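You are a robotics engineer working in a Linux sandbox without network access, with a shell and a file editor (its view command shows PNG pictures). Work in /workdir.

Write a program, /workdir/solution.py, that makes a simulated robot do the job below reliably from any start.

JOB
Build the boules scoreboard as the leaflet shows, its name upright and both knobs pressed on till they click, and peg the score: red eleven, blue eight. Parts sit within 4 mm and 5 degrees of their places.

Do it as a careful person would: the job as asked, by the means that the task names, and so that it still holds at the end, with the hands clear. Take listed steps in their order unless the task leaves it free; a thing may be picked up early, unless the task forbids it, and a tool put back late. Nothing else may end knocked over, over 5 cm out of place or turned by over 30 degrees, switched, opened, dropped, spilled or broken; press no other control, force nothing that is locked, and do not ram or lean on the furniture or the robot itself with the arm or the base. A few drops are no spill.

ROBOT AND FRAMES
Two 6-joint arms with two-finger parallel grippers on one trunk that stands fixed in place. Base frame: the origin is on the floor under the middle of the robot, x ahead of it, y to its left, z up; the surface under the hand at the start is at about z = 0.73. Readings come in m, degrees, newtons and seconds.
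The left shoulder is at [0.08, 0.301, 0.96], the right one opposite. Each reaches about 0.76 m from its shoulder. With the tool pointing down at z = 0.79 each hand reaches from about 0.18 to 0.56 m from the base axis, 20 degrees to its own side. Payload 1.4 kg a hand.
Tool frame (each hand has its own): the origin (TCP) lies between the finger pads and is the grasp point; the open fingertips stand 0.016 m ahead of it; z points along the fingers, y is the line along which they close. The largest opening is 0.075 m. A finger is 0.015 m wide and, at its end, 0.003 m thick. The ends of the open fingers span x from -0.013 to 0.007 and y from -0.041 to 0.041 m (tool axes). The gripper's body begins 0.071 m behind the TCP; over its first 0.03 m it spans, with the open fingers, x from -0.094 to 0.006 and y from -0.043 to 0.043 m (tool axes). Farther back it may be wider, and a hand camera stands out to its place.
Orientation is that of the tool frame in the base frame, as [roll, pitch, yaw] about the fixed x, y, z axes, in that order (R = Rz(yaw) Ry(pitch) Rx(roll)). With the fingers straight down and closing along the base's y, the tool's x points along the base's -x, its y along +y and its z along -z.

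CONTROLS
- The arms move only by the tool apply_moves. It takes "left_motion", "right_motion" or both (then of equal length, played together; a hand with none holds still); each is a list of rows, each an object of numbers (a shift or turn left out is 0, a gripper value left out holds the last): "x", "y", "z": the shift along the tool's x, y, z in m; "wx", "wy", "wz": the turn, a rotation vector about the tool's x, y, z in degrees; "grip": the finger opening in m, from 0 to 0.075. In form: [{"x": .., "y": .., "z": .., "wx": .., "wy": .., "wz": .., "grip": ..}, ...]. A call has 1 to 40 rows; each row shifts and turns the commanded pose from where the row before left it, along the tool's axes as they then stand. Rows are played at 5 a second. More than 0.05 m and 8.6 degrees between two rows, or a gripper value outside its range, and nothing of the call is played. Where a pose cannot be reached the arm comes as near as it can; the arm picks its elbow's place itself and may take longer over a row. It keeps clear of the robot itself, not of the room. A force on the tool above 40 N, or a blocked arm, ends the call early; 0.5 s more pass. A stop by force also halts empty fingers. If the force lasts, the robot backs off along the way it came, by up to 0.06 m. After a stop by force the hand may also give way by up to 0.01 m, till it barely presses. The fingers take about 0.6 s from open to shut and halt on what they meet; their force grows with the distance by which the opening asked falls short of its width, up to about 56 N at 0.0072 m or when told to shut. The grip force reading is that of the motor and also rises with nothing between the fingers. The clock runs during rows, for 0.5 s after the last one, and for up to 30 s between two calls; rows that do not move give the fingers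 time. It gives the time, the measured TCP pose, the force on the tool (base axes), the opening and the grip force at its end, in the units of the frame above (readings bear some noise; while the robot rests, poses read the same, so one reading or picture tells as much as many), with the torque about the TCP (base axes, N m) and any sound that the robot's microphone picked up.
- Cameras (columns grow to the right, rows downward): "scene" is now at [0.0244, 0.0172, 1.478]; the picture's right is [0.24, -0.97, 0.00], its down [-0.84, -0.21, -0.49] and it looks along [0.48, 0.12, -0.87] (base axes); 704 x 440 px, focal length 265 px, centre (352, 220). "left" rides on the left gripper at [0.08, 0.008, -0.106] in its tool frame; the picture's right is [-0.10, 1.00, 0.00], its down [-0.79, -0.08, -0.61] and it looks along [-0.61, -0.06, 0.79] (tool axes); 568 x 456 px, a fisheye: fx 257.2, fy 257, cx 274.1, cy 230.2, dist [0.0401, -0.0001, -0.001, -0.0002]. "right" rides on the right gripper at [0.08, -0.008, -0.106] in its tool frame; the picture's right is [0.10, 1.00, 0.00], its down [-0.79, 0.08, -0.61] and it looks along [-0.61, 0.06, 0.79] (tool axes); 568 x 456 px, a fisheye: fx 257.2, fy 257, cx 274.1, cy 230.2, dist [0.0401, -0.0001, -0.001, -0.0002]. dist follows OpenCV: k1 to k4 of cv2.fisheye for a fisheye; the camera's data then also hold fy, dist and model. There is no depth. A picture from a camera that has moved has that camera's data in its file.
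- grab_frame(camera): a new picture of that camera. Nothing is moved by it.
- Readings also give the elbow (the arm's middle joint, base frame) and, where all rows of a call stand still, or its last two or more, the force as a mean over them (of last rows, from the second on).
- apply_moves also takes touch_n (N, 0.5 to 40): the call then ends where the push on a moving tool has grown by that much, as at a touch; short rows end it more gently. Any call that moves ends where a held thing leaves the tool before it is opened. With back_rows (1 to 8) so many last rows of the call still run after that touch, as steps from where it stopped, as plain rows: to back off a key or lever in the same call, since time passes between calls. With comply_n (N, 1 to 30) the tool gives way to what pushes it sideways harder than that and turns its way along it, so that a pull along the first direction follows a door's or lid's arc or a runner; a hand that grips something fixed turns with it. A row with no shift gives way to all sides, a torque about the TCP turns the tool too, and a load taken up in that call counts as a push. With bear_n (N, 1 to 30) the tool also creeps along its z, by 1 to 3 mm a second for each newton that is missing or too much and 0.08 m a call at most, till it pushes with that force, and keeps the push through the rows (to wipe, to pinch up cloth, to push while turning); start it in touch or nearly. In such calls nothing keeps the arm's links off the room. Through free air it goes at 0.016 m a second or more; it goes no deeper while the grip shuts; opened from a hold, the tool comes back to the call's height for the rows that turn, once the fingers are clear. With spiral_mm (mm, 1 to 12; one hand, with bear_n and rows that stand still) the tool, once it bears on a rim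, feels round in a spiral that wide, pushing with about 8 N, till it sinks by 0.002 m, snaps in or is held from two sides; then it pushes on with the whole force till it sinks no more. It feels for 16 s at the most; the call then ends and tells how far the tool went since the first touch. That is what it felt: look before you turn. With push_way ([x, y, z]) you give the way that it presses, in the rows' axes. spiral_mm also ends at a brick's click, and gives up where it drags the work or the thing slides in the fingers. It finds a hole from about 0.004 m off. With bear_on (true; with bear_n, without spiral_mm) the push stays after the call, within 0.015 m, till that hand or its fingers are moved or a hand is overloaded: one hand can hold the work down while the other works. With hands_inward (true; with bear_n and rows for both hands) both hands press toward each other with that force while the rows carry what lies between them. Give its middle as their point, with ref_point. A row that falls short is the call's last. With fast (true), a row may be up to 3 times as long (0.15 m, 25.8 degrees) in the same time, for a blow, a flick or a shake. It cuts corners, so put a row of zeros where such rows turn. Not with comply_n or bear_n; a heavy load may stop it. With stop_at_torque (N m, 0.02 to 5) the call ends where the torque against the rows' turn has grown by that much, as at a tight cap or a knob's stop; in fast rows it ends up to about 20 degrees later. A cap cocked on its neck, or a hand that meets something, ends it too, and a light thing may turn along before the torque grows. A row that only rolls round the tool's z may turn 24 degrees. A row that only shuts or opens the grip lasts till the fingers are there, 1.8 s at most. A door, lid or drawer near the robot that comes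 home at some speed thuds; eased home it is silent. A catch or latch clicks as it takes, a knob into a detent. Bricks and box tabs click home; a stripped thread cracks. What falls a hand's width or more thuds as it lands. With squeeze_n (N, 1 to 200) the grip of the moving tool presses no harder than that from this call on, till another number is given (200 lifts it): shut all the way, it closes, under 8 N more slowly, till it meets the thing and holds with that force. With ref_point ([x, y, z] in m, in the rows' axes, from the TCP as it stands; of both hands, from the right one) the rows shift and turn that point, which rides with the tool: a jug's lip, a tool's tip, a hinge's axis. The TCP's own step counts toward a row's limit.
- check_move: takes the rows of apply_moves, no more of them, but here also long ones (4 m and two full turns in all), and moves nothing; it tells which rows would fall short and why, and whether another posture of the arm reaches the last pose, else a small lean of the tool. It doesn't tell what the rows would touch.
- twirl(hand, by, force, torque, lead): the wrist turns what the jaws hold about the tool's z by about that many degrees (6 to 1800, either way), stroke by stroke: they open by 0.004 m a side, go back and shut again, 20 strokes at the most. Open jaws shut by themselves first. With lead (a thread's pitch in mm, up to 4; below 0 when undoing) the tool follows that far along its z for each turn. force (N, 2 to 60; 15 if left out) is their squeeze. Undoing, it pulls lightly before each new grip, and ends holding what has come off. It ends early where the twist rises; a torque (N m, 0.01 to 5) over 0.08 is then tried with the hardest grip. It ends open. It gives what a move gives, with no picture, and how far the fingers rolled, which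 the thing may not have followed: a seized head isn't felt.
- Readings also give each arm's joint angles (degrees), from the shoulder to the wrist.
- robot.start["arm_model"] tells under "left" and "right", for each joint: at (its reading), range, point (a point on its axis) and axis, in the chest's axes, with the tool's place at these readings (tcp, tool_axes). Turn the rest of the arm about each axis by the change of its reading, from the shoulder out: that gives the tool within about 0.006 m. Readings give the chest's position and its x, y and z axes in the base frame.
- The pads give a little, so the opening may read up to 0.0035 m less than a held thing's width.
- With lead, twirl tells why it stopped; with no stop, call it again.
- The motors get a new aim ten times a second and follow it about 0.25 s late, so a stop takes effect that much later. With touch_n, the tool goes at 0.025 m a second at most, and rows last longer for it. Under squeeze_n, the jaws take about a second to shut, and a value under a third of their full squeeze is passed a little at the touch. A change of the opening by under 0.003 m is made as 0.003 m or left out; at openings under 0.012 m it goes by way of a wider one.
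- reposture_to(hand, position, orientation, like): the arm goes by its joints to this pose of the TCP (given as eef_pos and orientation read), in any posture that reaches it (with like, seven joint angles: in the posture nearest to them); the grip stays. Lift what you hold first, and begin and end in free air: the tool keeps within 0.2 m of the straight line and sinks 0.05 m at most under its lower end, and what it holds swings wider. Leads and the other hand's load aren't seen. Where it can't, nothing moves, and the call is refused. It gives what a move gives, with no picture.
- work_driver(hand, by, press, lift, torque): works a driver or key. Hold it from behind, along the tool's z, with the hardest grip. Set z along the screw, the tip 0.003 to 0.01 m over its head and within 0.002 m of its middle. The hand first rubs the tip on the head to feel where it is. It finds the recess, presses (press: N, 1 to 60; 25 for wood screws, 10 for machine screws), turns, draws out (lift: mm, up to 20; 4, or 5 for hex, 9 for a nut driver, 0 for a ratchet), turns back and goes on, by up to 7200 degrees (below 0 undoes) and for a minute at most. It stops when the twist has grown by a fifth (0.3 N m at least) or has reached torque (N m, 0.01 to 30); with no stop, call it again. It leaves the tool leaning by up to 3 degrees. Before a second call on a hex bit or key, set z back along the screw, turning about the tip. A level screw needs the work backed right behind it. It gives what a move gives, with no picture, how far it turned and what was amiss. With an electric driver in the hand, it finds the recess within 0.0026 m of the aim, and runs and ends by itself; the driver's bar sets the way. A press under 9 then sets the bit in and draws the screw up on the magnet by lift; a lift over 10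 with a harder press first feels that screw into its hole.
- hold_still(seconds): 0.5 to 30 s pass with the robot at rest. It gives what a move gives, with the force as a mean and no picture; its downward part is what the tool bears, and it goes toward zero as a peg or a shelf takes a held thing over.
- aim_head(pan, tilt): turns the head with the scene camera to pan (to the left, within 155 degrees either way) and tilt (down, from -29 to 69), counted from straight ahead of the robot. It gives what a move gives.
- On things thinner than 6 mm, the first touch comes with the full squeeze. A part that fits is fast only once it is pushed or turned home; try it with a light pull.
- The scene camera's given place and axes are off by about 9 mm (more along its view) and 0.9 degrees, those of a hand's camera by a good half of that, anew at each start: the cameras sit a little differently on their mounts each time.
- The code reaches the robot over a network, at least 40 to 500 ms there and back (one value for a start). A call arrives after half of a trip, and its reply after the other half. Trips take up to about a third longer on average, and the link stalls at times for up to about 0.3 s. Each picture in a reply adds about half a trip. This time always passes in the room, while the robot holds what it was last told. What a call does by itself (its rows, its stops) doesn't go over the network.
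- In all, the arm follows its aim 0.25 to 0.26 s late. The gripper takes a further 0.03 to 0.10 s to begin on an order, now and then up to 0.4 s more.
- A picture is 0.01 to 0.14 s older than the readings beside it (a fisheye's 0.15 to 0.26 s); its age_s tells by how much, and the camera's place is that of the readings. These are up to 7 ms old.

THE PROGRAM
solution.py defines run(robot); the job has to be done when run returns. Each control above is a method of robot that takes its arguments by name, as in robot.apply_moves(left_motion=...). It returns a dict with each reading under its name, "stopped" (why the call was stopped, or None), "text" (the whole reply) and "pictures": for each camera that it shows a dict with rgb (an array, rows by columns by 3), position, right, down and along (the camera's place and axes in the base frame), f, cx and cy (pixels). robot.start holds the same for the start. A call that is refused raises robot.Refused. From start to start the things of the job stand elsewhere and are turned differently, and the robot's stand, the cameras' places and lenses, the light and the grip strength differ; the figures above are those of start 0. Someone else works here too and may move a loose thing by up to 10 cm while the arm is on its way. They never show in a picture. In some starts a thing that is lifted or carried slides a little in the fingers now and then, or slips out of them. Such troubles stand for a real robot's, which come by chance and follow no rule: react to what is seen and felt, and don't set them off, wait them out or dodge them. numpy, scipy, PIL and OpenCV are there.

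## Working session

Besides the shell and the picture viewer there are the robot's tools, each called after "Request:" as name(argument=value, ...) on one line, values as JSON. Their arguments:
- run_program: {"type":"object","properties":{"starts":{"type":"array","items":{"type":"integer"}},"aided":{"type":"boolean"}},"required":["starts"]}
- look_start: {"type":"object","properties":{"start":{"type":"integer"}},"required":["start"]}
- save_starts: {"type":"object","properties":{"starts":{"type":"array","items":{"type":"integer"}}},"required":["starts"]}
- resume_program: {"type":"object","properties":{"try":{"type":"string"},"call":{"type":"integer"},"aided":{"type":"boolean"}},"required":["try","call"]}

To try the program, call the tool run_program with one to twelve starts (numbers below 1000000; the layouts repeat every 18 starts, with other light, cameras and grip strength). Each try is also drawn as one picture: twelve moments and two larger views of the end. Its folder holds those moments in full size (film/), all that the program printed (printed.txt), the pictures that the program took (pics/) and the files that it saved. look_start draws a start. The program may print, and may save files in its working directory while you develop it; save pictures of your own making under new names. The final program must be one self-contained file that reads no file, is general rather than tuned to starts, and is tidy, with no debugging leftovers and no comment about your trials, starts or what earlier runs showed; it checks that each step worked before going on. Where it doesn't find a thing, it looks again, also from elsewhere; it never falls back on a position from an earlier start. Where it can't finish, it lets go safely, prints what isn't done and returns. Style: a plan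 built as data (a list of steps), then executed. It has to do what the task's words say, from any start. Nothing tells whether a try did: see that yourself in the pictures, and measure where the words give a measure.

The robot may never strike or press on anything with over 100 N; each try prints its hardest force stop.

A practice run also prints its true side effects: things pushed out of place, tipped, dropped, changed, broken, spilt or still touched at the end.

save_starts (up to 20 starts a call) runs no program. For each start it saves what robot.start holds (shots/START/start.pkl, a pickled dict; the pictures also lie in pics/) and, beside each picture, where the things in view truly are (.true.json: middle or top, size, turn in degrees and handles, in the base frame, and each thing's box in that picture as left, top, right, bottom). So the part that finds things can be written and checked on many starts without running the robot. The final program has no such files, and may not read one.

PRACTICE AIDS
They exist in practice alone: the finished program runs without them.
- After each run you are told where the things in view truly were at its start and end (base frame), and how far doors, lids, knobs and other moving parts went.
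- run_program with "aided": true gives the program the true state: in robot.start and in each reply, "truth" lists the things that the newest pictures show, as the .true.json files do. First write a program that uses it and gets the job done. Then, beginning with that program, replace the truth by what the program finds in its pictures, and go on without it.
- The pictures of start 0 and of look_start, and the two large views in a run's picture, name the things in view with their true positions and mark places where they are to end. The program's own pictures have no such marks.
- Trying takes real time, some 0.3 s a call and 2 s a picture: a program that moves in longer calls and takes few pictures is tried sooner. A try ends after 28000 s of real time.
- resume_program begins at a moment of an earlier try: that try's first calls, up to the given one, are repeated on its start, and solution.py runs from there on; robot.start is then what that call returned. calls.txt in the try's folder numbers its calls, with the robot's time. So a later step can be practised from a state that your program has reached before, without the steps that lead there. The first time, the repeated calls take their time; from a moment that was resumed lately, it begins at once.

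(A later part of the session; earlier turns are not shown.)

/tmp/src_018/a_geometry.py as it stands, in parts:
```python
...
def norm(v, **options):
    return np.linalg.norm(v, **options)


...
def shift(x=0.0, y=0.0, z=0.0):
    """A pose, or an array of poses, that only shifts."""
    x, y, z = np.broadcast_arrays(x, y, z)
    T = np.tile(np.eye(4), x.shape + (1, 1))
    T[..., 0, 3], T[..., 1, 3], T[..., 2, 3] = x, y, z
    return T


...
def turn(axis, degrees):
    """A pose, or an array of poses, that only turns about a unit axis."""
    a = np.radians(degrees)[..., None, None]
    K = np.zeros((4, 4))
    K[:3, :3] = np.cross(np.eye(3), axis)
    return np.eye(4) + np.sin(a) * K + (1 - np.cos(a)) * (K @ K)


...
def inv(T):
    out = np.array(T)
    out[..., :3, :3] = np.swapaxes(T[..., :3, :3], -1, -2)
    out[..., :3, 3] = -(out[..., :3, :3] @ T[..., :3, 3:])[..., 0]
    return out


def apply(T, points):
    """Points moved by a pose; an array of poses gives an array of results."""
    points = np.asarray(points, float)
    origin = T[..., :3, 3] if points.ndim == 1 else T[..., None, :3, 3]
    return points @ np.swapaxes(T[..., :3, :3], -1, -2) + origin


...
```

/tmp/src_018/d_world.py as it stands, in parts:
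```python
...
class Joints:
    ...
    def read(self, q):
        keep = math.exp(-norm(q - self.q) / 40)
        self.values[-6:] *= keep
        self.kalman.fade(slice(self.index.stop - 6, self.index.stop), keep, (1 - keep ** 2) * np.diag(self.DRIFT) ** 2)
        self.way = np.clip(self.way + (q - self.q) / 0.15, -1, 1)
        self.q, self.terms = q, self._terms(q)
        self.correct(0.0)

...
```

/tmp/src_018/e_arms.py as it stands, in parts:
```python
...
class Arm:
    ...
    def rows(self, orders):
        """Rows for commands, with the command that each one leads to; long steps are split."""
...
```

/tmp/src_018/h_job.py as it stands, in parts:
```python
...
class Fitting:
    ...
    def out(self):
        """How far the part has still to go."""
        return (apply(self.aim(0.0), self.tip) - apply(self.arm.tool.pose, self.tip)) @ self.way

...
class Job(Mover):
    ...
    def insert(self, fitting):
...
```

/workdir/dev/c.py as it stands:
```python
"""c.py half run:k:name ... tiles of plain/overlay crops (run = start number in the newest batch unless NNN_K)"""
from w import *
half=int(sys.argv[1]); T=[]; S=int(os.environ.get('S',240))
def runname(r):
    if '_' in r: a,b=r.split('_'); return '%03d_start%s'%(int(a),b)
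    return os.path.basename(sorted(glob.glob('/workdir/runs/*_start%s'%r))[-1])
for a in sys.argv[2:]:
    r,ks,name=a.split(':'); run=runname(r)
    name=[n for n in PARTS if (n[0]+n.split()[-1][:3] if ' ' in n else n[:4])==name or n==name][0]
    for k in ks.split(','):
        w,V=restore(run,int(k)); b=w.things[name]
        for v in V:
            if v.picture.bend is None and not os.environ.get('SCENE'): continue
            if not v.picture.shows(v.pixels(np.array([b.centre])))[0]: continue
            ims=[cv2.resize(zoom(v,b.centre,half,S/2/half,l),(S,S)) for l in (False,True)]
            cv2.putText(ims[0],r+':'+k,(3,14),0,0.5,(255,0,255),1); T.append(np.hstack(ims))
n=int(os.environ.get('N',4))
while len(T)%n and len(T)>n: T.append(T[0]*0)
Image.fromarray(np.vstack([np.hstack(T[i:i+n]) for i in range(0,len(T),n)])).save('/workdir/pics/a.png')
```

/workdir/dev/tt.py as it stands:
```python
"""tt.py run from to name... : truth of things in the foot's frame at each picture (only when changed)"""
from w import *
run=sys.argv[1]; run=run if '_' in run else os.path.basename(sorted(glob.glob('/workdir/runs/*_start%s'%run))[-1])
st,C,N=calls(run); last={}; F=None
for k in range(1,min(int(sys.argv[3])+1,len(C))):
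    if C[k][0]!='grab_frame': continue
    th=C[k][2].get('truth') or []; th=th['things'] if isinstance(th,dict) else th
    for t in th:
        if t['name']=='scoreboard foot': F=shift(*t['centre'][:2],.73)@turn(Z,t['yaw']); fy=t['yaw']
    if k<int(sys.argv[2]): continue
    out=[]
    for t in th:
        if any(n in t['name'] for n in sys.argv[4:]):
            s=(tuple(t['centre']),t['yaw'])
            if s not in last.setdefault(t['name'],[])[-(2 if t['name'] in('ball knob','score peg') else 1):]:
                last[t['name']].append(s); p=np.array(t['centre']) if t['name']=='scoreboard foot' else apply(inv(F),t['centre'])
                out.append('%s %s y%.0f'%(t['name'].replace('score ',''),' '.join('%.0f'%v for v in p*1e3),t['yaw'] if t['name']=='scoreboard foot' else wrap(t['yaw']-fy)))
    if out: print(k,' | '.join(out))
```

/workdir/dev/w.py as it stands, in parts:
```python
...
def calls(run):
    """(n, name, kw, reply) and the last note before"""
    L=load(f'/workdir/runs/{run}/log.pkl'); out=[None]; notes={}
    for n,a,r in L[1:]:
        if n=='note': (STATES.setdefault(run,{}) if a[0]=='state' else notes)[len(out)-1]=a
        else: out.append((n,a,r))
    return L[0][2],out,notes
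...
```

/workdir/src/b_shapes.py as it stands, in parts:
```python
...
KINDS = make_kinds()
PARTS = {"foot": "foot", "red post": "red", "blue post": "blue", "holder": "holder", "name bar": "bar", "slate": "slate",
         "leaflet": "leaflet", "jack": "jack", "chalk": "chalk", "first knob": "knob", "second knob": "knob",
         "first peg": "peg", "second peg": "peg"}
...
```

```bash
cd /workdir; for r in runs/01[78]*; do b=$(basename $r); n=$(grep -m1 "enter slate" $r/trace.txt | awk '{print $1}'); [ -z "$n" ] && continue; echo "== $b"; dev/tr $b $((n-2)) $((n+7)) | grep -v "look\|place\|bring" | awk '/release/{exit} {print}' | sed -E 's/gl \[[^]]*\] deg [0-9.]+/gl/; s/enter slate //' | awk '{printf "%s; ", $0} END{print ""}' | sed -E 's/[0-9]+ (gl|stir|se[0-9]|short|relax)/\1/g; s/ rot / /g; s/tip //g' | cut -c1-420; done
```

```text
== 017_start36
se1 [-1 -0.2 0.8] deg 0.25; gl [-0.3 1.9 164.5] [0.4 -0.1 0.1]; short 20 strength 31; stir 1.0N r2 [-2.1 -2.3 159.8] [-0.6 0.5 0.1]; gl [1.2 -0.3 148.7] [-0.2 -0.2 -0.4]; gl [0.8 -0.6 127.6] [-0.2 -0.1 -0.1]; gl [1.2 -0.3 106.9] [-0.2 -0.2 -0.1]; gl [1.7 -0.1 87.3] [-0.1 -0.3 -0.1]; gl [2.1 -0.1 68.6] [-0.1 -0.3 0.1]; gl [1.4 0.6 50.6] [0.2 -0.3 0]; 
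== 017_start38
se1 [-0.4 0 0] deg 0.19; gl [0.8 0.4 162.3] [-0.1 -0.3 0.1]; short 30 strength 14; stir 1.0N r2 [6.2 -2 153] [-0.8 -1.4 -0.3]; gl [-0.5 0.7 133.1] [-0.1 0 0.1]; gl [0.1 0.3 113.2] [-0.3 -0.1 -0.1]; gl [0.4 1.2 95.2] [0.1 -0.1 0.2]; gl [0 1.2 79.3] [0.1 0 0.1]; gl [-0.5 0.7 62.6] [0.1 0.1 0.1]; gl [-0.9 1.6 47.1] [0.1 0.1 -0]; 
== 017_start39
se3 [0.4 0.7 0.1] deg 0.29; gl [1.5 3.9 164.6] [0.5 -0.1 0.3]; short 45 strength 16; stir 1.0N r2 [1.4 0.6 162.9] [0 -0.2 -0.1]; stir 1.0N r2 [0.4 -0.6 162.6] [0 -0.2 -0.2]; stir 1.5N r3 [1.5 -0.6 164.4] [-0.4 -0.3 -0]; stir 2.0N r4 [3.2 -0.9 164.2] [0 -0.4 -0.3]; 
== 017_start40
se1 [1.3 -0.1 -0.4] deg 0.18; gl [-0.1 0.6 161.9] [0.2 -0.3 0.1]; short 20 strength 15; gl [0.6 0.2 153.7] [0.2 -0.4 0.1]; gl [0.7 -0.3 131.6] [0.2 -0.4 0.1]; gl [0.6 0.9 111.8] [0.1 -0.2 -0.2]; gl [1.1 -0.4 92.3] [0 -0.1 0.1]; gl [0 0.9 75.3] [0 0.2 -0.1]; gl [0.6 0.8 57.5] [0 0.2 -0.1]; gl [0.4 0.9 40] [0 0.2 -0.1]; 
== 017_start41
se3 [1.9 0.9 1.6] deg 0.50; gl [0.3 0 161.7] [0 0 -0]; short 0 strength 28; gl [0.3 0.2 154.9] [-0.1 -0.1 0]; gl [0 0.7 134.6] [0.1 0.1 0]; gl [0.7 -0.3 115.3] [-0.2 0.1 -0]; gl [-0.3 0.8 95.5] [0 0.3 0]; gl [-0.2 1.2 76.1] [0 0 0.2]; gl [1.2 0.8 58] [0.1 -0.2 0.2]; gl [1.5 0.5 39.9] [0 -0.3 -0.2]; 
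== 017_start42
se3 [0.6 -0.6 -0.1] deg 0.13; gl [0.6 0.8 162.7] [-0.1 -0.1 -0.1]; short 20 strength 14; stir 1.0N r2 [6.1 -1 153.9] [-0.5 -1.3 -0.3]; gl [0.4 -0.2 133.4] [0 0 -0.1]; gl [0.2 -0.1 112.7] [0 0 0]; gl [0.5 0.4 94.2] [0.1 -0.1 0]; gl [0.2 -0.4 76.1] [-0.1 0 -0.2]; gl [0.5 0 59.6] [0.1 0 0.1]; gl [-1.2 -0.1 42.8] [-0.1 0.2 -0.2]; 
== 017_start43
se1 [0.6 -0.1 0.5] deg 0.14; gl [-1.4 2.8 166] [0.8 0.4 -0]; short 30 strength 18; stir 1.0N r2 [5 -1.2 156.5] [-0.7 -1.1 -0.6]; gl [-0.1 -0.1 139.1] [-0.1 -0.3 -0.1]; gl [-0.8 1.4 119.5] [0.2 0 -0.1]; gl [0 0.6 99.9] [0.2 -0.1 -0]; gl [-0.1 1 83.6] [0.4 0.1 -0.1]; gl [-0.6 1.7 67.4] [0.4 0.1 -0.1]; gl [-0.2 1.2 51.1] [0.4 0.1 -0.1]; 
== 017_start45
se3 [1.3 -1.1 1.2] deg 0.32; gl [-1.1 0.6 160.9] [-0.2 0.3 0.1]; short 20 strength 21; gl [-0.7 0.3 150.6] [-0.3 0 -0]; gl [-1.5 0.4 128.7] [-0.2 0.1 0.2]; gl [-1.8 0.9 107.4] [-0.2 0.1 0.1]; gl [-1.1 0.5 86.8] [-0.1 -0.1 0.1]; gl [-1.2 0.7 66.1] [-0.1 0 -0.1]; gl [-2.1 1.3 49] [0 0.2 0.1]; gl [-1.7 1.2 30.5] [0.1 0.2 -0]; 
== 017_start47
se3 [-0.3 -1.5 -0.8] deg 0.32; gl [-0.8 -0.3 162.5] [-0.5 -0.1 0.2]; short 10 strength 29; stir 1.0N r2 [2.6 -1.5 160.1] [-0.8 -0.8 0.2]; gl [0.4 0.6 150.4] [-0.2 -0.1 -0.1]; gl [-1.7 0.4 130.2] [-0.2 0 0.2]; gl [-1.2 1 109.3] [-0.2 0 0]; gl [-1.1 1.1 88.7] [-0.2 0 0]; gl [-1.1 0.5 68] [-0.1 0 0.1]; gl [-1.1 1 49.7] [0 0.1 -0.1]; 
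== 017_start48
se2 [0.7 0 0.5] deg 0.17; gl [0.2 1.3 164.9] [0.1 -0.4 0.3]; short 10 strength 16; stir 1.0N r2 [-6 -1.2 160] [-0.4 1 0.1]; gl [-1 0.5 151.2] [0.1 0.3 0.1]; gl [-0.8 -1.3 131.2] [-0.2 0.2 0.2]; gl [-1.1 0.5 113.6] [0.1 0.1 -0.1]; gl [-1.1 -0.9 93.9] [-0.1 0.1 0.1]; gl [-0.6 -0.1 78.9] [0.1 -0.2 0.1]; gl [-0.6 -0.7 61.9] [0.1 -0.2 -0.2]; 
== 017_start50
se1 [-0.5 0.9 -0.5] deg 0.15; gl [1.9 0.9 164.9] [0.1 -0.3 0]; short 0 strength 22; stir 1.0N r2 [-0.4 -0.4 163.6] [-0.1 0.3 -0]; stir 1.0N r2 [-0.6 -1 161.9] [0 0.4 -0.2]; gl [1.9 -0.9 156.9] [-0.1 -0.2 -0.1]; gl [1.5 0.6 141.5] [0 -0.3 0.2]; gl [1.6 0.2 120.5] [0.1 -0.1 -0.2]; gl [1 0.3 102.4] [0 0 0.1]; gl [0.6 0.6 84.7] [0.1 -0.1 -0.2]; 
== 017_start51
se3 [-1.1 -2.3 0.5] deg 0.17; gl [-0.8 -0.2 171] [-0.1 0.3 0]; short 30 strength 12; stir 1.0N r2 [3.7 1.1 165.6] [0.5 -1.1 0.1]; stir 1.0N r2 [3 0.8 160] [0.4 -1 0.1]; gl [-2.1 0.5 151.1] [0.2 -0.1 -0.2]; gl [-1.7 -0.1 132.2] [0.3 -0.2 -0.2]; gl [-1.9 0 113.4] [0.3 -0.2 -0.2]; gl [-2.6 -0.4 93] [0.2 0 -0.1]; gl [-2.7 -0.5 76.1] [0.1 0.2 -0.2]; 
== 018_start37
se2 [-0.1 0.2 -0.1] deg 0.15; gl [-1.2 0.6 164.4] [0.1 0.3 -0]; short 0 strength 22; stir 1.0N r2 [0.4 0.5 165.4] [0.1 0 -0.2]; stir 1.5N r3 [4.6 -1.4 159.9] [-0.4 -1 -0.2]; gl [-0.6 -0.1 151.4] [-0.1 0 0.1]; gl [-0.4 -0.6 134.1] [-0.2 0.2 -0.3]; gl [-1.4 -0.5 115] [-0.1 0.3 -0.1]; gl [-0.8 0.6 97.9] [0.1 0.3 -0.2]; gl [-1.7 0.6 81.1] [0 0.4 0]; 
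== 018_start44
se3 [2.9 -3 2.7] deg 0.61; gl [0.7 -0.1 163.4] [-0.1 0.1 -0.1]; short 0 strength 22; stir 1.0N r2 [1 0.2 160.2] [-0.2 -0.4 0]; gl [-0.9 0.2 151.1] [-0.2 -0.1 0.1]; gl [-0.2 -0.2 131.8] [-0.1 -0.1 0]; gl [-0.5 -0.5 111.3] [-0.1 -0.1 0.1]; gl [-0.5 -1.1 91.4] [-0.1 0 0.1]; gl [-0.6 -1.8 73] [-0.1 0 0.2]; gl [0.5 -0.8 56] [-0.1 0 -0.1]; 
== 018_start46
se3 [-1.5 0.8 -0.9] deg 0.23; gl [-0.1 -0.2 163.4] [-0.2 0 0.1]; short 20 strength 20; stir 1.0N r2 [-1.6 -1.1 161.8] [-0.2 0.3 -0.1]; gl [0.1 0.5 155.3] [-0.1 0.3 -0.1]; gl [0 0 135.6] [-0.1 0.3 -0.1]; gl [0.1 -0.1 114.6] [-0.3 0.3 -0.1]; gl [-0.5 -0.3 92.6] [-0.1 0.2 0.2]; gl [-0.9 0.7 74.5] [0.2 0.1 0.1]; gl [-0.7 1.4 56.1] [0.3 0 0.4]; 
== 018_start49
se2 [-0.1 0.2 -0.9] deg 0.21; gl [2.5 1.7 165.1] [0.2 -0.4 0.2]; short 20 strength 21; stir 1.0N r2 [-2.2 -2.1 157.8] [-0.7 0.8 0]; gl [0.6 1.1 141.4] [-0.2 0 -0.1]; gl [2 0.7 120.6] [-0.2 -0.1 0]; gl [1.5 1.2 101.1] [0.1 0 -0]; gl [1.4 1.4 82.4] [0 -0.1 0]; gl [1.7 1.6 63.7] [0.2 -0.2 -0.2]; gl [1.9 1.6 45.2] [0 -0.2 0.2]; 
== 018_start52
se3 [-0.3 -0.5 -1.6] deg 0.42; gl [0.7 -0.8 157.8] [-0.4 -0.4 -0.1]; short 20 strength 15; gl [1.7 -0.1 140] [-0.1 -0.4 0.1]; gl [1.4 -0.7 117] [-0.2 -0.4 0.1]; gl [1.4 -0.3 94.4] [-0.2 -0.4 0.1]; gl [0.7 -0.3 74.5] [-0.1 -0.3 0]; gl [1.3 -2 55.3] [-0.1 -0.3 0]; gl [1.5 -0.2 37.8] [0 -0.1 -0.1]; gl [-0.2 -0.8 20] [0 0 0]; 
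== 018_start53
se3 [1.3 0.2 2.5] deg 0.40; gl [0.9 0.1 162.2] [-0.1 -0.3 0.1]; short 10 strength 20; stir 1.0N r2 [3.5 -1.4 157.6] [-0.4 -0.9 0.1]; gl [0.3 0 142.9] [-0.1 -0.4 0]; gl [0.1 0.2 122.2] [-0.1 -0.4 0]; gl [-0.1 -0.4 102.2] [-0.2 -0.5 -0]; gl [-0.2 0.3 82.4] [-0.1 -0.3 -0]; gl [-0.1 -0.1 63.7] [-0.1 -0.2 0]; gl [-0.5 -0.2 44.4] [0 0.1 0]; 
== 018_start56
se1 [-0.7 1 0.2] deg 0.12; gl [-0.3 0.8 161.9] [0 0 -0.1]; short 10 strength 25; gl [0 -0.2 154.7] [0 0 0.1]; gl [-1 0.7 135.8] [0 0.1 -0]; gl [-0.3 0.8 115.5] [0 -0.1 -0]; gl [-0.7 0.5 96.2] [0.1 0.1 0]; gl [0 0.4 76.5] [0 -0.1 -0]; gl [-0.8 0.7 59.3] [0 0.1 -0]; gl [-0.1 -0.1 40.5] [0 0 0.2]; 
== 018_start58
se1 [0.1 0.8 -0.4] deg 0.04; gl [-0.8 1 162.1] [0.2 0 -0]; short 20 strength 15; stir 1.0N r2 [4.1 3.3 157.7] [0.5 -0.9 0.1]; gl [1 0.1 142.9] [0.1 -0.1 0.1]; gl [-0.1 1.7 121.8] [0.2 -0.2 -0.1]; gl [1.7 -0.5 101.3] [0.1 -0.3 0.2]; gl [1.1 1.7 81.2] [0.2 -0.2 -0.2]; gl [1.6 -0.8 63.4] [0 -0.2 0.4]; gl [1.2 1.5 47.8] [0 -0.2 -0]; 
== 018_start59
se1 [-0.4 1.1 -0.4] deg 0.11; gl [0.8 -1 163.1] [0.1 -0.1 -0.3]; short 0 strength 28; stir 1.0N r2 [-3.2 -2.9 160.7] [-0.1 0.4 -0.5]; gl [1.7 -0.2 152.9] [0.1 -0.3 0.1]; gl [1.4 0.8 134.1] [0.3 -0.3 -0.3]; gl [1.4 0.8 115.5] [0.2 -0.5 -0.1]; gl [-0.8 0.5 95.1] [0 0.1 0.3]; gl [1 0.3 76.1] [0.2 -0.1 -0.3]; gl [1.7 0.8 57.3] [0.2 -0.3 -0.3]; 
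== 018_start60
se1 [0.1 0.4 -2] deg 0.28; gl [0.4 0 163.8] [-0.1 0 0.1]; short 30 strength 14; stir 1.0N r2 [6.2 1 158.7] [0.3 -1.3 0.2]; gl [0.9 0 150.5] [0 -0.1 0]; gl [0.3 -0.7 131.2] [0.1 0 0.1]; gl [0.3 -0.1 113.6] [-0.1 0 -0.4]; gl [0.1 0 96.5] [-0.1 0.1 -0.3]; gl [0.1 -0.2 81.8] [-0.1 0.1 -0.2]; gl [0.3 -0.2 65.6] [-0.1 0 -0.2]; 
== 018_start63
se1 [0 0.5 2.1] deg 0.04; gl [0.9 0.6 159.8] [-0.1 -0.2 -0.1]; short 20 strength 20; gl [-0.6 -0.5 145.6] [-0.1 0 0.1]; gl [-0.1 0.1 122.8] [0 0 -0]; gl [-0.8 -0.3 99.5] [0 0 0]; gl [0.6 0.7 76.6] [0 0.1 -0.1]; gl [-0.1 -0.4 56.1] [0.2 0 -0]; gl [0.4 0.6 36.7] [0.5 0.3 -0.1]; gl [-1 -0.4 16.5] [0.5 0.4 -0]; 
== 018_start65
se1 [-0.3 -1 -1.6] deg 0.29; gl [0 0.1 164] [0.1 -0.1 0]; short 45 strength 9; stir 1.0N r2 [6.2 0.9 150.1] [0.3 -2 0]; gl [-0.7 0.6 135.1] [-0.1 0 -0.3]; gl [-0.2 0.1 120.6] [-0.1 0.2 0]; gl [0.3 1.1 104.5] [0.1 0.1 -0.3]; gl [0.4 0.2 88.3] [0 -0.1 -0.1]; gl [1.1 -0.1 71.1] [0 -0.1 -0.1]; gl [1.6 0.4 56.8] [0 -0.2 -0.1]; 
```

```bash
cd /workdir; n=$(grep -m1 "enter slate" runs/018_start58/trace.txt | awk '{print $1}'); W=120 dev/f 58 $((n+6)) $((n+150)) slat,rpos,bpos | cut -c1-140; cd dev; python tt.py 58 $n $((n+150)) slate post | grep -v holder | cut -c1-120
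```

```text
244 gl [-1.3 0.1 2.2] deg 0.4 tip [1.6 -0.8 63.4] rot [0 -0.2 0.4]
245 gl [0.1 -1.7 4.4] deg 0.2 tip [1.2 1.5 47.8] rot [0 -0.2 -0]
246 gl [-1.7 -1.4 5.2] deg 0.1 tip [2.1 0.1 33] rot [-0.1 0 0.1]
247 gl [-1.2 -2.5 11] deg 0.2 tip [1.7 1.5 28] rot [0 0.2 -0]
248 gl [-1.5 -2.3 10.5] deg 0.2 tip [1.8 1.1 27.5] rot [-0.1 0.2 -0]
249 stir 1.5N r1 tip [2.3 -0.2 27.2] rot [-0.2 -0.3 0.3]
250 stir 2.0N r1 tip [2 0.8 26.2] rot [0 -0.2 0.2]
253 look left,right rpos 86 bpos 89/82 slat 79 slate off [2.71 0.56 24.33]
254 stir 2.5N r1 tip [3 0.7 22.8] rot [-0.1 -0.3 0.2]
254 release right
255 fingers 21.8 -> 21.8 force 0
256 gl [1.3 -0.3 -1.2] deg 0.3
256 verify slate
259 look left,right rpos 86/50 bpos 87/83 slat 40/66 slate off [0.33 1.12
259 observe left   thing=slate
263 look left,right rpos 79/56 bpos 78/82 slat 25/62 slate off [0.27 1.44 5.5] rot
263 spot slate True
263 observe right   thing=slate
267 look left,right rpos 78/78 bpos 77/92 slat 68/57 slate off [2.62 1.2 23.02] ro
267 ! insert Trouble("the slate isn't home")
267 take slate right grip [10 0 155] z[0.82 0 -0.57]
269 fingers 22.0 -> 21.8 force 0
272 look right rpos 67 bpos 75 slat 84 slate off [2.63 1.21 23.03] rot [0 -0.3 -0.33]
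273 se1 [-2 0.9 -2.9] deg 0.45
275 look right rpos 78 bpos 82 slat 71 slate off [2.65 1.21 23.01] rot [0 -0.32 -0.35]
276 se1 [-0.6 -0.1 0.1] deg 0.25
277 gl [-0.2 -1.3 0.6] deg 0.3
278 gl [0.3 -1.1 -0.1] deg 0.1
279 fingers 0.0 -> 5.8 force 59
281 look right bpos 82 slate off [2.83 1.4 22.83] rot [0.08 -0.27 -0.31]
281 insert slate short 20 strength 13
281 enter slate short 20 strength 13
281 release right
282 fingers 21.8 -> 21.8 force 0
283 gl [2.7 1 -0.3] deg 0.4
283 verify slate
286 look left,right rpos 81 bpos 82 slate off [0 -0.05 0.01] rot [0 0 -0.07]
286 spot slate True
286 observe left   thing=slate
290 look left,right rpos 79/79 bpos 83/82 slat 53/54 slate off [3.18 -1.41
290 observe right   thing=slate
294 look left,right rpos 80/70 bpos 86/92 slat 45/28 slate off [3.05 -1.35
294 spot slate True
294 ! insert Trouble("the slate isn't home")
294 take slate right grip [-14 0 155] z[0.77 0 -0.64]
296 fingers 22.0 -> 21.8 force 0
299 look right rpos 63 bpos 85 slat 67 slate off [2.87 1.22 20.61] rot [-1.41 -1.87 -0.23]
300 se1 [-1.5 1.5 -0.8] deg 0.34
302 look right rpos 49 bpos 72 slat 73 slate off [2.99 5.25 20.58] rot [-0.02 -1.71 -0.68]
303 se1 [-0.3 -0.8 -1.1] deg 0.33
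304 gl [1.4 0.7 2.4] deg 0.3
305 gl [-0.1 0.9 0.7] deg 0.4
306 fingers 0.0 -> 5.8 force 59
308 look right bpos 81 slate off [2.76 2.17 20.33] rot [0.01 -1.72 -1.93]
308 insert slate short 20 strength 15
308 enter slate short 20 strength 15
308 release right
309 fingers 21.8 -> 21.8 force 0
310 gl [1.1 0.7 -0.1] deg 0.2
310 verify slate
313 look left,right rpos 63 bpos 88 slate off [-0.01 -0.02 0.01] rot [-0.01 0 0.03]
313 spot slate True
313 observe left   thing=slate
317 look left,right rpos 85/85 bpos 77/88 slat 26/67 slate off [-0.17 1.24 41.82] rot [-0.
317 spot slate True
317 observe right   thing=slate
321 look left,right rpos 87/74 bpos 79/89 slat 66/17 slate off [2.36 1.66 22.13] rot [3.6
321 ! insert Trouble("the slate isn't home")
321 take slate right grip [-10 0 155] z[-0.82 0 -0.57]
323 fingers 22.0 -> 21.8 force 0
326 look right bpos 81 slat 25 slate off [2.35 1.69 22.13] rot [3.61 0.62 0.14]
326 lose slate tumbled=False
326 ! take Trouble("the slate isn't where it was")
326 find
326 observe left
328 observe right
333 search foot False
333 look left,right,scene rpos 30/5/19 bpos 11/7/16 fkn
333 spot slate False
333 spot slate False
333 search slate True [577.98 783.02]
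333 lose slate tumbled=False
333 observe left
334 observe right
340 look left,right,scene rpos 49 bpos 69 spe
340 search slate False
340 observe left
341 observe right
347 search name bar False
347 look left,right,scene rpos 37/34/51 bpos 67/85/64
347 search slate False
347 observe left
348 observe right
353 look left,right,scene rpos 60/52 bpos 82/64
353 search slate True [577.81 765.7]
353 lose slate tumbled=False
353 observe left
354 observe right
359 look left,right,scene rpos 76/53 bpos 59/67
359 search slate False
359 observe left
361 observe right
367 look left,right,scene rpos 75 bpos 78/51
367 search slate True [607.42 750.2]
367 lose slate tumbled=False
367 observe left
369 observe right
375 look left,right,scene rpos 53 bpos 67 spe
375 search slate False
375 observe left
376 observe right
382 look left,right,scene rpos 82/57/58 bpos 61
382 search slate False
382 observe left
383 observe right
388 search name bar False
388 search first peg False
388 look left,right,scene rpos 79/64/56 bpos 6/65 fk
388 search slate False
388 observe left
253 slate 3 23 131 y-1
258 slate 2 23 131 y0
281 red post -67 22 117 y0 | blue post 66 23 117 y0 | slate 2 24 131 y0
285 slate 3 23 130 y0
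308 red post -66 23 117 y0 | blue post 67 24 118 y0 | slate 3 25 130 y0
331 red post -67 49 119 y1 | blue post 67 50 118 y-1 | slate -2 55 125 y-2
338 red post -68 22 118 y0 | blue post 66 21 118 y0 | slate -2 23 123 y-4
```

```bash
cd /workdir; for s in 60 65; do n=$(grep -m1 "enter slate" runs/018_start$s/trace.txt | awk '{print $1}'); echo == $s; W=110 dev/f $s $((n+7)) $((n+70)) slat,rpos,bpos | grep -v "se[0-9]\|fingers" | cut -c1-140 | head -48; (cd dev; python tt.py $s $n $((n+70)) slate post | grep -v holder | cut -c1-120); done
```

```text
== 60
162 gl [-0.2 -0.2 3.8] deg 0.3 tip [0.3 -0.2 65.6] rot [-0.1 0 -0.2]
163 gl [-0.3 -0.4 6.2] deg 0.3 tip [0.5 -0.2 51.8] rot [-0.1 0 -0.3]
164 gl [-0.5 -0.3 7.3] deg 0.2 tip [0.6 -0.4 39.1] rot [-0.2 0 -0.1]
165 gl [-0.9 -0.5 7.4] deg 0.2 tip [1.1 -0.5 34.4] rot [-0.2 0 -0.2]
166 gl [-0.9 -0.5 7.3] deg 0.2 tip [1 -0.5 34.3] rot [-0.2 0 -0.1]
167 stir 1.5N r1 tip [1.4 0 31.3] rot [0 -0.3 -0.4]
167 release right
169 gl [0.4 1.2 -0.7] deg 0.3
169 verify slate
172 look left,right rpos 87/60 bpos 73/74 slat 0 slate o
172 spot slate True
172 observe left   thing=slate
176 look left,right rpos 80/72 bpos 72/76 slat 79/61 slate off [2.56 -1.14 24.6] rot [-0
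176 observe right   thing=slate
180 look left,right rpos 77/66 bpos 78/93 slat 72/77 slate off [3.24 -1.04 23.33
180 ! insert Trouble("the slate isn't home")
180 take slate right grip [9 0 154] z[0.87 0 -0.5]
185 look right rpos 73 bpos 84 slat 52 slate off [3.23 -1.09 23.29] rot [-0.35 -1.28 -1.64]
188 look right rpos 63 bpos 90 slat 53 slate off [3.35 -1.03 23.3] rot [-0.4 -1.21 -1.62]
190 gl [-1.4 -1.7 -1.5] deg 0.5
191 gl [-0.7 0 -0.4] deg 0.2
194 look right rpos 93 bpos 71 slate off [3.1 -0.46 23.36] rot [-0.29 -0.95 0.37]
194 insert slate short 30 strength 12
194 enter slate short 30 strength 12
194 release right
196 gl [1 0.5 -1] deg 0.3
196 verify slate
199 look left,right rpos 40 bpos 75 slate off [-0.26 1.16 1.29] rot [0.28 -0.55 0.37]
199 spot slate False
199 observe left   thing=slate
203 look left,right rpos 73/44 bpos 80/75 slat 94 slate off [0.4
203 take name bar left grip [5 0 18] z[-0.64 0 -0.77]
210 look left
213 look left
217 gl [0.3 -0.9 0.6] deg 0.4
219 gl [-0.6 0.2 -1.8] deg 0.1
221 look left
221 insert name bar short 0 strength 32
223 observe right
194 red post -63 23 117 y0 | blue post 66 20 117 y0 | slate 3 22 131 y-2
198 red post -62 22 116 y0 | blue post 63 21 116 y-1 | slate 2 22 106 y0
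== 65
294 gl [-0.5 -1.1 5.7] deg 0.2 tip [1.6 0.4 56.8] rot [0 -0.2 -0.1]
295 gl [-0.2 -1.2 5.7] deg 0.3 tip [1.8 0.7 47.7] rot [0 -0.3 -0.2]
295 release right
297 gl [2.6 -1.2 -1.4] deg 0.4
297 verify slate
300 look left,right rpos 75 bpos 78/77 slat 0 fp
300 spot slate True
300 observe left   thing=slate
304 look left,right rpos 82 bpos 73/81 slat 69 slate off [2.19 -1.45 20.76] rot
304 observe right   thing=slate
308 look left,right rpos 83/84 bpos 73/84 slat 65/72 slate off [2.16 -1.06 20.7]
308 ! insert Trouble("the slate isn't home")
308 take slate left grip [-10 0 148] z[-0.77 0 -0.64]
314 look left rpos 67 bpos 88 slat 25 slate off [2.15 -1.07 20.7] rot [-1 -1.21 -0.16]
314 lose slate tumbled=False
314 ! take Trouble("the slate isn't where it was")
314 find
314 observe left
315 observe right
321 search foot False
321 look left,right,scene rpos 10/8/11 bpos 5/7/2 chal
321 spot slate False
321 search slate True [309.79 706.01]
321 lose slate tumbled=False
321 observe left
322 REPLY stopped in row 7 (left hand): the held thing left the tool; the commanded pose is now the measured o
322 ! observe Trouble('stopped in row 7 (left hand): the held thing left the tool; the commanded pose is now t
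322 ! find Trouble('stopped in row 7 (left hand): the held thing left the tool; the commanded pose is now the
322 find
322 observe left
324 observe right
330 search foot False
330 search name bar True [535.82 684.05]
330 look left,right,scene rpos 1 bpos 0
330 search slate True [380.79 -415.3]
330 lose slate tumbled=False
330 observe left
332 observe right
337 search foot False
337 look left,right,scene rpos 2 bpos 0 skno
337 search slate False
337 observe left
339 REPLY None ['heard: thud, thud, thud']
339 observe right
344 search foot False
344 search name bar False
344 look left,right,scene rpos 1 bpos 0
344 search slate True [450.89 -415.1]
319 red post -72 7 125 y-1 | blue post 64 3 124 y0 | slate -2 2 132 y-4
328 red post -62 -106 39 y0 | blue post 59 -104 43 y-2 | slate -0 -89 24 y1
342 red post -59 -95 -1 y1 | blue post 223 -602 -707 y-110 | slate 72 -469 -727 y-51
349 red post -59 -95 -2 y1
```

```bash
cd /workdir; for r in runs/01[5678]*; do b=$(basename $r); n=$(grep -m1 "enter slate" $r/trace.txt | awk '{print $1}'); [ -z "$n" ] && continue; echo -n "$b "; dev/tr $b $n $((n+40)) | awk '/enter slate/{s=$5} /release/{exit} /stir|gl /{match($0,/tip \[[^]]*\]/); split(substr($0,RSTART+5,RLENGTH-6),a," "); if(a[3]<70){ if($2=="gl"){m=$5; sub(/\]/,"",m); printf "g%.0f(%.0f) ", a[3], m} else printf "S%.0f ", a[3]}} END{print "short", s}'; done; cat > /tmp/splay.py <<'E'
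import sys; sys.path.insert(0,'/workdir/dev')
from w import *
for r in sorted(glob.glob('/workdir/runs/01[78]*')):
    run=os.path.basename(r); L=open(r+'/trace.txt').read().split('\n')
    k=[int(l.split()[0]) for l in L if 'verify slate' in l]
    if not k: continue
    st,C,N=calls(run); out=[]
    for j in sorted(j for j in N if j>k[0])[:2]:
        T=N[j][2]['things']; F=T['foot'][0]
        a,b=[np.degrees((inv(F)@T[n][0])[0,2]) for n in ('red post','blue post')]
        out.append('%.1f %.1f'%(a,b))
    print(run,out)
E
cd dev; python /tmp/splay.py
```

```text
016_start18 g67(0) g48(0) g27(-0) g6(-2) g1(4) S1 short 0
016_start19 g55(1) g37(2) g18(0) g-1(1) S-3 short 0
016_start21 g59(3) g41(1) g22(1) g10(7) g9(12) S8 g9(11) S9 S8 S9 g11(-10) S13 g17(-8) S20 g24(-8) g29(-6) g36(-5) g40(-8) g45(-7) g51(-6) g54(-8) S58 g65(-5) g70(-7) short 0
016_start22 g58(0) g38(0) g18(-0) short 20
016_start25 g68(7) g57(9) g47(10) g44(16) g44(20) S43 g44(23) S45 S31 g17(6) g16(8) g16(9) S16 S16 S15 g17(10) S16 S16 S16 g23(-5) g33(-2) g42(-3) g51(-3) short 10
016_start26 g61(1) g44(3) g28(4) g23(15) g20(17) g20(19) S22 S22 S15 g-0(2) S-1 short 0
016_start29 g56(0) g34(-2) g21(6) g21(13) S20 S20 S19 g24(16) S22 S23 S22 g28(-6) g32(-8) g35(-8) S39 g39(-11) S47 g51(-8) S60 g62(-10) short 10
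016_start33 g54(3) g38(4) g21(3) short 20
016_start35 g61(1) g43(2) g26(3) g10(3) short 10
017_start36 g69(1) g51(2) g33(2) g18(1) short 20
017_start38 g63(3) g47(4) g30(3) short 30
017_start39 g57(3) g45(3) short 45
017_start40 g58(2) g40(2) g23(3) g20(2) short 20
017_start41 g58(2) g40(2) g22(2) g4(2) g-0(3) S-0 short 0
017_start42 g60(4) g43(3) g25(2) g19(2) short 20
017_start43 g67(4) g51(4) g35(4) g31(4) short 30
017_start45 g66(-1) g49(3) g30(2) g19(2) short 20
017_start47 g68(-1) g50(2) g32(2) g13(1) short 10
017_start48 g62(3) g47(5) g31(4) g14(4) g11(4) short 10
017_start50 g68(3) g51(3) g32(2) g12(-0) g-0(3) S0 short 0
017_start51 g60(4) g45(5) g30(3) short 30
018_start37 g66(5) g50(4) g34(4) g20(5) g2(2) g1(4) S1 short 0
018_start44 g56(3) g40(4) g23(3) g7(3) g1(4) S-1 S-1 short 0
018_start46 g56(2) g40(4) g22(2) short 20
018_start49 g64(1) g45(2) g26(1) g18(1) short 20
018_start52 g55(1) g38(2) g20(2) short 20
018_start53 g64(1) g44(1) g28(3) g12(4) short 10
018_start56 g59(3) g40(1) g23(2) g9(2) short 10
018_start58 g63(2) g48(4) g33(5) g28(11) g28(10) S27 S26 S23 short 20
018_start59 g57(1) g39(2) g21(3) g4(2) g-0(3) S-0 short 0
018_start60 g66(4) g52(6) g39(7) g34(7) g34(7) S31 short 30
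018_start63 g56(-1) g37(1) g16(-0) short 20
018_start65 g57(6) g48(6) short 45
017_start36 ['-0.2 -0.1', '-0.2 -0.1']
017_start38 ['-0.0 -0.1', '-0.0 -0.1']
017_start39 ['-0.0 0.5', '-0.0 0.5']
017_start40 ['-0.0 0.1', '-0.0 0.1']
017_start41 ['-0.1 0.1', '0.0 0.1']
017_start42 ['0.1 0.1', '0.1 0.1']
017_start43 ['0.1 0.1', '0.1 0.1']
017_start45 ['-0.1 -0.1', '-0.0 -0.1']
017_start47 ['0.1 0.0', '0.1 0.0']
017_start48 ['-0.1 -0.1', '-0.0 -0.1']
017_start50 ['-0.0 -0.1', '-0.0 -0.1']
017_start51 ['0.0 -0.0', '-0.0 -0.0']
018_start37 ['-0.0 -0.1', '-0.0 -0.1']
018_start44 ['-0.1 -0.1', '-0.1 -0.1']
018_start46 ['-0.0 0.0', '-0.0 -0.0']
018_start49 ['-0.1 -0.1', '-0.0 -0.0']
018_start52 ['0.0 0.1', '0.0 0.0']
018_start53 ['0.0 0.1', '0.0 0.1']
018_start56 ['-0.0 -0.0', '-0.0 -0.0']
018_start58 ['-2.6 2.8', '-2.4 2.9']
018_start59 ['-0.0 -0.0', '-0.0 -0.1']
018_start60 ['-2.5 2.5', '-2.6 2.5']
018_start63 ['-1.3 -0.1', '-1.3 -0.1']
018_start65 ['-2.4 2.6', '-2.5 2.7']
```

```bash
cd /workdir/dev; cat > inh.py <<'E'
"""logged in-hand errors (foot frame) at each look with a load"""
from w import *
TN={'red post':'red score post','blue post':'blue score post','name bar':'name bar','slate':'slate','chalk':'chalk stick','jack':'jack ball','first knob':'ball knob','second knob':'ball knob','first peg':'score peg','second peg':'score peg'}
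def mid(name):
    s=KINDS[PARTS[name]].shape; lo=np.min([b[0] for b in s.blocks],0); hi=np.max([b[1] for b in s.blocks],0)
    return (lo+hi)/2 if 'peg' not in name else np.array([0,0,-.00075])
def truths(C,k,n):
    out=[]
    for c in C[k-n+1:k+1]:
        th=c[2].get('truth') or []; out+=th['things'] if isinstance(th,dict) else th
    return out
def error(name,pose,foot,th,F):
    cand=[np.array(t['centre']) for t in th if t['name']==TN[name]]
    if not cand or F is None: return None
    e=apply(inv(foot)@pose,mid(name))
    return min((e-apply(inv(F),c) for c in cand),key=norm)*1e3
def foot_truth(C):
    out={}; F=None
    for k,c in enumerate(C):
        if c and c[0]=='grab_frame':
            for t in truths(C,k,1):
                if t['name']=='scoreboard foot': F=shift(*t['centre'][:2],.73)@turn(Z,t['yaw'])
        out[k]=F
    return out
if __name__=='__main__':
  for r in sorted(glob.glob('/workdir/runs/01[678]*')):
    run=os.path.basename(r); st,C,N=calls(run); FT=foot_truth(C); rows={}
    for k in sorted(N):
        if N[k][0]!='look': continue
        T=N[k][2]['things']
        for n,(P,known,par) in T.items():
            if par=='hand' and n in TN and len(N[k][1])==2:
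                e=error(n,P,T['foot'][0],truths(C,k,2),FT[k])
                if e is not None: rows.setdefault(n,[]).append((k,e))
    for n,L in rows.items():
        if max(norm(e) for k,e in L)>4.5: print(run,n,' '.join('%d:%s'%(k,','.join('%.0f'%v for v in e)) for k,e in L))
E
python inh.py
```

```text
016_start18 first knob 324:1,2,0 328:0,2,-1 338:-0,1,-0 345:-2,-1,1 349:-4,-7,2 357:-5,-8,1 363:-3,-5,1 367:1,1,-0
016_start18 chalk 451:3,-3,3 455:3,-4,2 464:2,-3,2 469:2,-2,2 472:2,-2,2 481:2,-2,2
016_start18 jack 511:-6,18,-2 515:1,-1,-0
016_start19 slate 172:-4,-3,-1 176:-4,-2,-1 184:-4,-2,-4 190:-1,-2,-3 194:-1,-1,-4
016_start19 first knob 281:-1,-1,-1 285:-1,7,-1 293:-2,6,-1 299:-2,4,-0 303:-1,4,0
016_start21 chalk 1240:-2,4,-12
016_start22 first knob 282:-0,0,-0 286:1,1,9 296:1,0,4 301:-4,0,-1 305:-1,0,0
016_start23 red post 97:0,-3,1 101:0,-2,1 113:-2,-12,1 120:-2,-12,1
016_start25 slate 214:1,3,1 218:0,1,1 238:1,1,0 248:-1,0,0 255:1,0,-0 276:2,2,1 281:1,3,0 291:2,2,0 298:1,2,1 302:0,3,1 319:1,1,-0 340:0,2,0 344:0,1,1 354:0,2,1 369:1,0,-2 396:1,2,1 401:0,1,2 420:1,1,0 443:0,2,1 446:-0,2,1 465:2,2,-5
016_start25 name bar 495:-3,-4,3 499:-4,-2,1
016_start25 second knob 586:-0,-1,-6 591:1,-10,-7 603:-3,1,-9
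016_start25 chalk 645:-6,11,-0 650:0,-0,-1
016_start26 chalk 392:0,-0,1 397:-1,-1,-4 408:-1,-0,-5
016_start26 first peg 485:-1,8,-1 490:1,2,-0
016_start29 first knob 601:-0,1,-0 605:10,-1,-0 617:8,-1,-3 623:2,1,3 629:2,0,1 641:4,-0,14 645:5,1,16 649:5,-1,17 659:14,-3,-1 665:13,-3,8 671:0,-4,3 682:0,-2,1 688:-0,-1,2 692:-0,-1,5 700:0,-2,5 706:-0,-2,-4 712:-0,-1,1 716:0,-1,0
016_start29 second knob 766:-0,-0,-11 770:-1,-2,12 780:-3,-4,15 785:-4,-7,16 789:2,7,14 799:3,8,1 883:2,5,1 887:3,8,-10 929:-0,0,-0 936:0,2,-0 939:0,1,0 986:-5,2,7 992:-5,2,9 995:-5,2,10 1005:-5,2,10 1010:-6,2,12 1014:-6,2,13 1024:-7,3,13 1029:-7,3,14 1035:-8,3,15 1045:-9,2,17 1052:-8,3,16 1055:-8,3,16 1065:-9,2,18 1070:-11,2,20 1076:-10,3,20 1086:-14,1,18 1092:-14,2,20 1098:-14,2,20 1108:-13,3,18 1114:-13,3,19 1120:-14,3,22 1126:-15,3,21 1130:-15,3,21 1136:-15,3,25 1146:-16,4,20 1153:-18,6,20 1159:-17,5,20
016_start33 chalk 355:-0,-1,8 359:-0,-1,8 370:1,-2,10 378:-0,-1,9 382:-0,-1,8 392:-0,-2,12 399:-1,-1,9 403:-0,-1,8 416:3,-2,12 424:3,-3,10 430:3,-2,10 440:1,-1,10 448:2,-3,8 455:1,-2,4
017_start36 first knob 311:1,1,-2 315:0,1,-3 326:1,0,-3 381:-0,-0,5 385:-1,0,5 393:-2,-3,5 400:-2,-1,5 477:0,-0,0 481:1,-0,1
017_start36 chalk 573:1,-1,0 578:1,1,0 622:1,1,10 629:1,0,0 633:1,0,0
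017_start38 chalk 391:-6,5,-0 396:-0,0,0
017_start39 chalk 447:-9,14,-5 451:-9,13,-4 460:-8,13,-4 467:-8,12,-3 470:0,-1,1
017_start40 second knob 473:-0,0,5 478:-1,0,5 486:-1,1,4 492:0,0,-4 533:-1,1,0 537:-1,1,-0
017_start40 chalk 578:-0,-6,3 583:0,-6,4 591:-1,-6,3 597:0,-6,3 600:-0,-6,3 608:-1,-6,3 614:0,2,0 619:0,3,0 628:0,1,-0
017_start40 first peg 736:-1,4,-0 741:-1,3,-0
017_start41 blue post 141:1,-5,-0 145:1,-4,1 158:0,-6,1
017_start43 chalk 454:-4,2,-1 458:-4,3,-1 466:-3,3,-1 473:-5,4,-1 476:-1,0,1
017_start50 chalk 521:-4,-7,4 525:-5,-8,4 533:-6,-8,4 538:-3,-6,2 542:-3,-5,3 550:-4,-7,6 558:-4,-7,5
017_start51 chalk 332:3,-4,2 337:2,-5,2 346:-0,-1,4
017_start51 jack 408:1,-5,-0 413:1,-4,1
018_start37 chalk 444:-13,8,-2 449:-14,7,-2 457:-13,7,-2 463:-15,9,-3 467:-15,9,-2 477:-8,5,-3 483:-8,4,-2 522:0,0,-1 527:-0,-0,-2
018_start37 jack 568:0,2,-4 572:0,1,-4
018_start46 chalk 382:-5,3,-1 386:-0,-2,0
018_start49 chalk 384:3,-7,0 389:-3,-3,4 399:3,-11,2 406:-1,0,0 411:-0,-2,2 420:-0,-2,2
018_start49 jack 451:2,-3,1 455:-1,-4,2 463:-0,-4,1
018_start49 first peg 496:2,4,-0 501:2,5,-1
018_start49 second peg 541:-1,5,0 544:0,-0,-1
018_start53 chalk 384:1,2,0 389:-0,-0,1 397:-0,-0,9 403:0,1,13 409:2,0,15 415:-4,-2,16 420:0,-0,16 423:-0,-0,16 433:-3,-3,16 440:-3,-4,13 446:-3,-4,9 456:-3,-4,1 565:-3,-17,-7 570:-3,-16,-12 582:-3,-14,-12
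018_start56 chalk 383:-5,11,-4 387:-5,9,-5 398:-4,10,-2 404:-5,9,-5 407:-5,9,-5 416:0,-2,-2 421:1,-2,-2 427:-0,-5,-0 437:0,-1,-2 505:3,3,0 510:3,3,-1 518:-1,-1,-1
018_start59 red post 91:-0,-2,1 95:-1,-2,-0 107:1,-5,-1
018_start60 chalk 407:4,-7,5 411:4,-7,4 419:5,-8,5 425:4,-7,4 430:-0,1,0
018_start60 second peg 639:-1,5,-1 643:1,1,-0
```

```bash
cd /workdir; for a in 17_39:447 17_40:578 17_50:521 18_37:444 18_56:383 18_60:407 18_49:384 17_38:391; do b=0${a%%_*}_start$(echo $a | sed 's/.*_//; s/:.*//'); k=${a##*:}; echo == $b; L=1 dev/tr $b $((k-25)) $((k+5)) | grep "take chalk\|look\|fingers 0" | sed -E 's/ (foot|rpos|bpos|hold|nbar|slat|leaf|jack|fkno|skno|fpeg|speg) [0-9/!]+//g' | tail -7 | cut -c1-130; done; cd dev; N=3 python c.py 50 17_39:440,447:chal 17_40:571,578:chal 18_37:437,444:chal 18_56:376,383:chal 18_60:400,407:chal
```

```text
== 017_start39
422 take chalk right grip [0 -3 47] z[0 0.77 -0.64]
428 look right chal 66
431 look right chal 73
437 fingers 0.0 -> 11.0 force 30
440 look right 
447 look left,right chal 84/69 chalk off [-10.67 14.57 36.86] rot [-0.05 -0.5 0.62]
451 look left,right chal 85/49 chalk off [-0.59 0.96 29.5] rot [0.09 0.01 -0.09]
== 017_start40
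557 look left chal 70
561 look left chal 64
568 fingers 0.0 -> 10.7 force 31
571 look left chal 68 
578 look left,right chal 87 chalk off [1.83 -0.49 34.9] rot [0.33 -0.09 0.03]
583 look left,right chal 84 chalk off [0.34 0.32 27.93] rot [0.71 0.27 0.05]
== 017_start50
499 take chalk left grip [0 -3 47] z[0 0.77 -0.64]
505 look left chal 55
508 look left chal 61
513 fingers 0.0 -> 11.0 force 33
516 look left chal 22 
521 look left,right chal 89 chalk off [-3 -13.45 43.73] rot [-2.98 0.52 0.24]
525 look left,right chal 87 chalk off [2.32 -0.16 28.71] rot [0.91 -1.23 0.17]
== 018_start37
421 take chalk left grip [0 -3 46] z[0 0.87 -0.5]
427 look left chal 58
431 look left chal 64
434 fingers 0.0 -> 10.9 force 35
437 look left chal 49 
444 look left,right chal 86/60 chalk off [-10.34 5.42 25.97] rot [-0.09 -0.55 -0.57]
449 look left,right chal 84/28 chalk off [-0.93 0.2 28.09] rot [-0.3 -0.21 -0.23]
== 018_start56
363 look left chal 64
366 look left chal 59
372 fingers 0.0 -> 11.0 force 28
375 look left chal 27! 
383 look left,right chal 85/42 chalk off [-2.22 12.16 33.31] rot [3.32 0.95 -0.43]
387 look left,right chal 82/40 chalk off [1.77 1.96 29.39] rot [0.58 0.79 -0.14]
== 018_start60
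384 take chalk left grip [0 -3 47] z[0 0.77 -0.64]
390 look left chal 57
393 look left chal 61
398 fingers 0.0 -> 10.7 force 30
401 look left chal 58 
407 look left,right chal 86/38! chalk off [2.52 -9.89 34.98] rot [1.78 0.61 0.22]
411 look left,right chal 86/33 chalk off [-1.15 -0.28 28.28] rot [0.41 0.01 -0.2]
== 018_start49
363 take chalk right grip [0 -3 47] z[0 0.77 -0.64]
368 look right chal 68
371 look right chal 63
375 fingers 0.0 -> 10.8 force 33
378 look right chal 9 
384 look left,right chal 94/40 chalk off [1.75 2.38 37.1] rot [17.64 6.1 -0.42]
389 look left,right chal 81/35 chalk off [-4.67 -0.57 27.05] rot [-1.07 -0.4 0.39]
== 017_start38
367 take chalk right grip [0 -3 46] z[0 0.87 -0.5]
373 look right chal 40!
376 look right chal 56
382 fingers 0.0 -> 10.9 force 28
385 look right chal 32 
391 look left,right chal 83/49 chalk off [-1.58 3.15 34.04] rot [0.74 -0.12 0.71]
396 look left,right chal 85/89 chalk off [5.74 -5.11 29.6] rot [-0.87 -1.12 -0.05]
```

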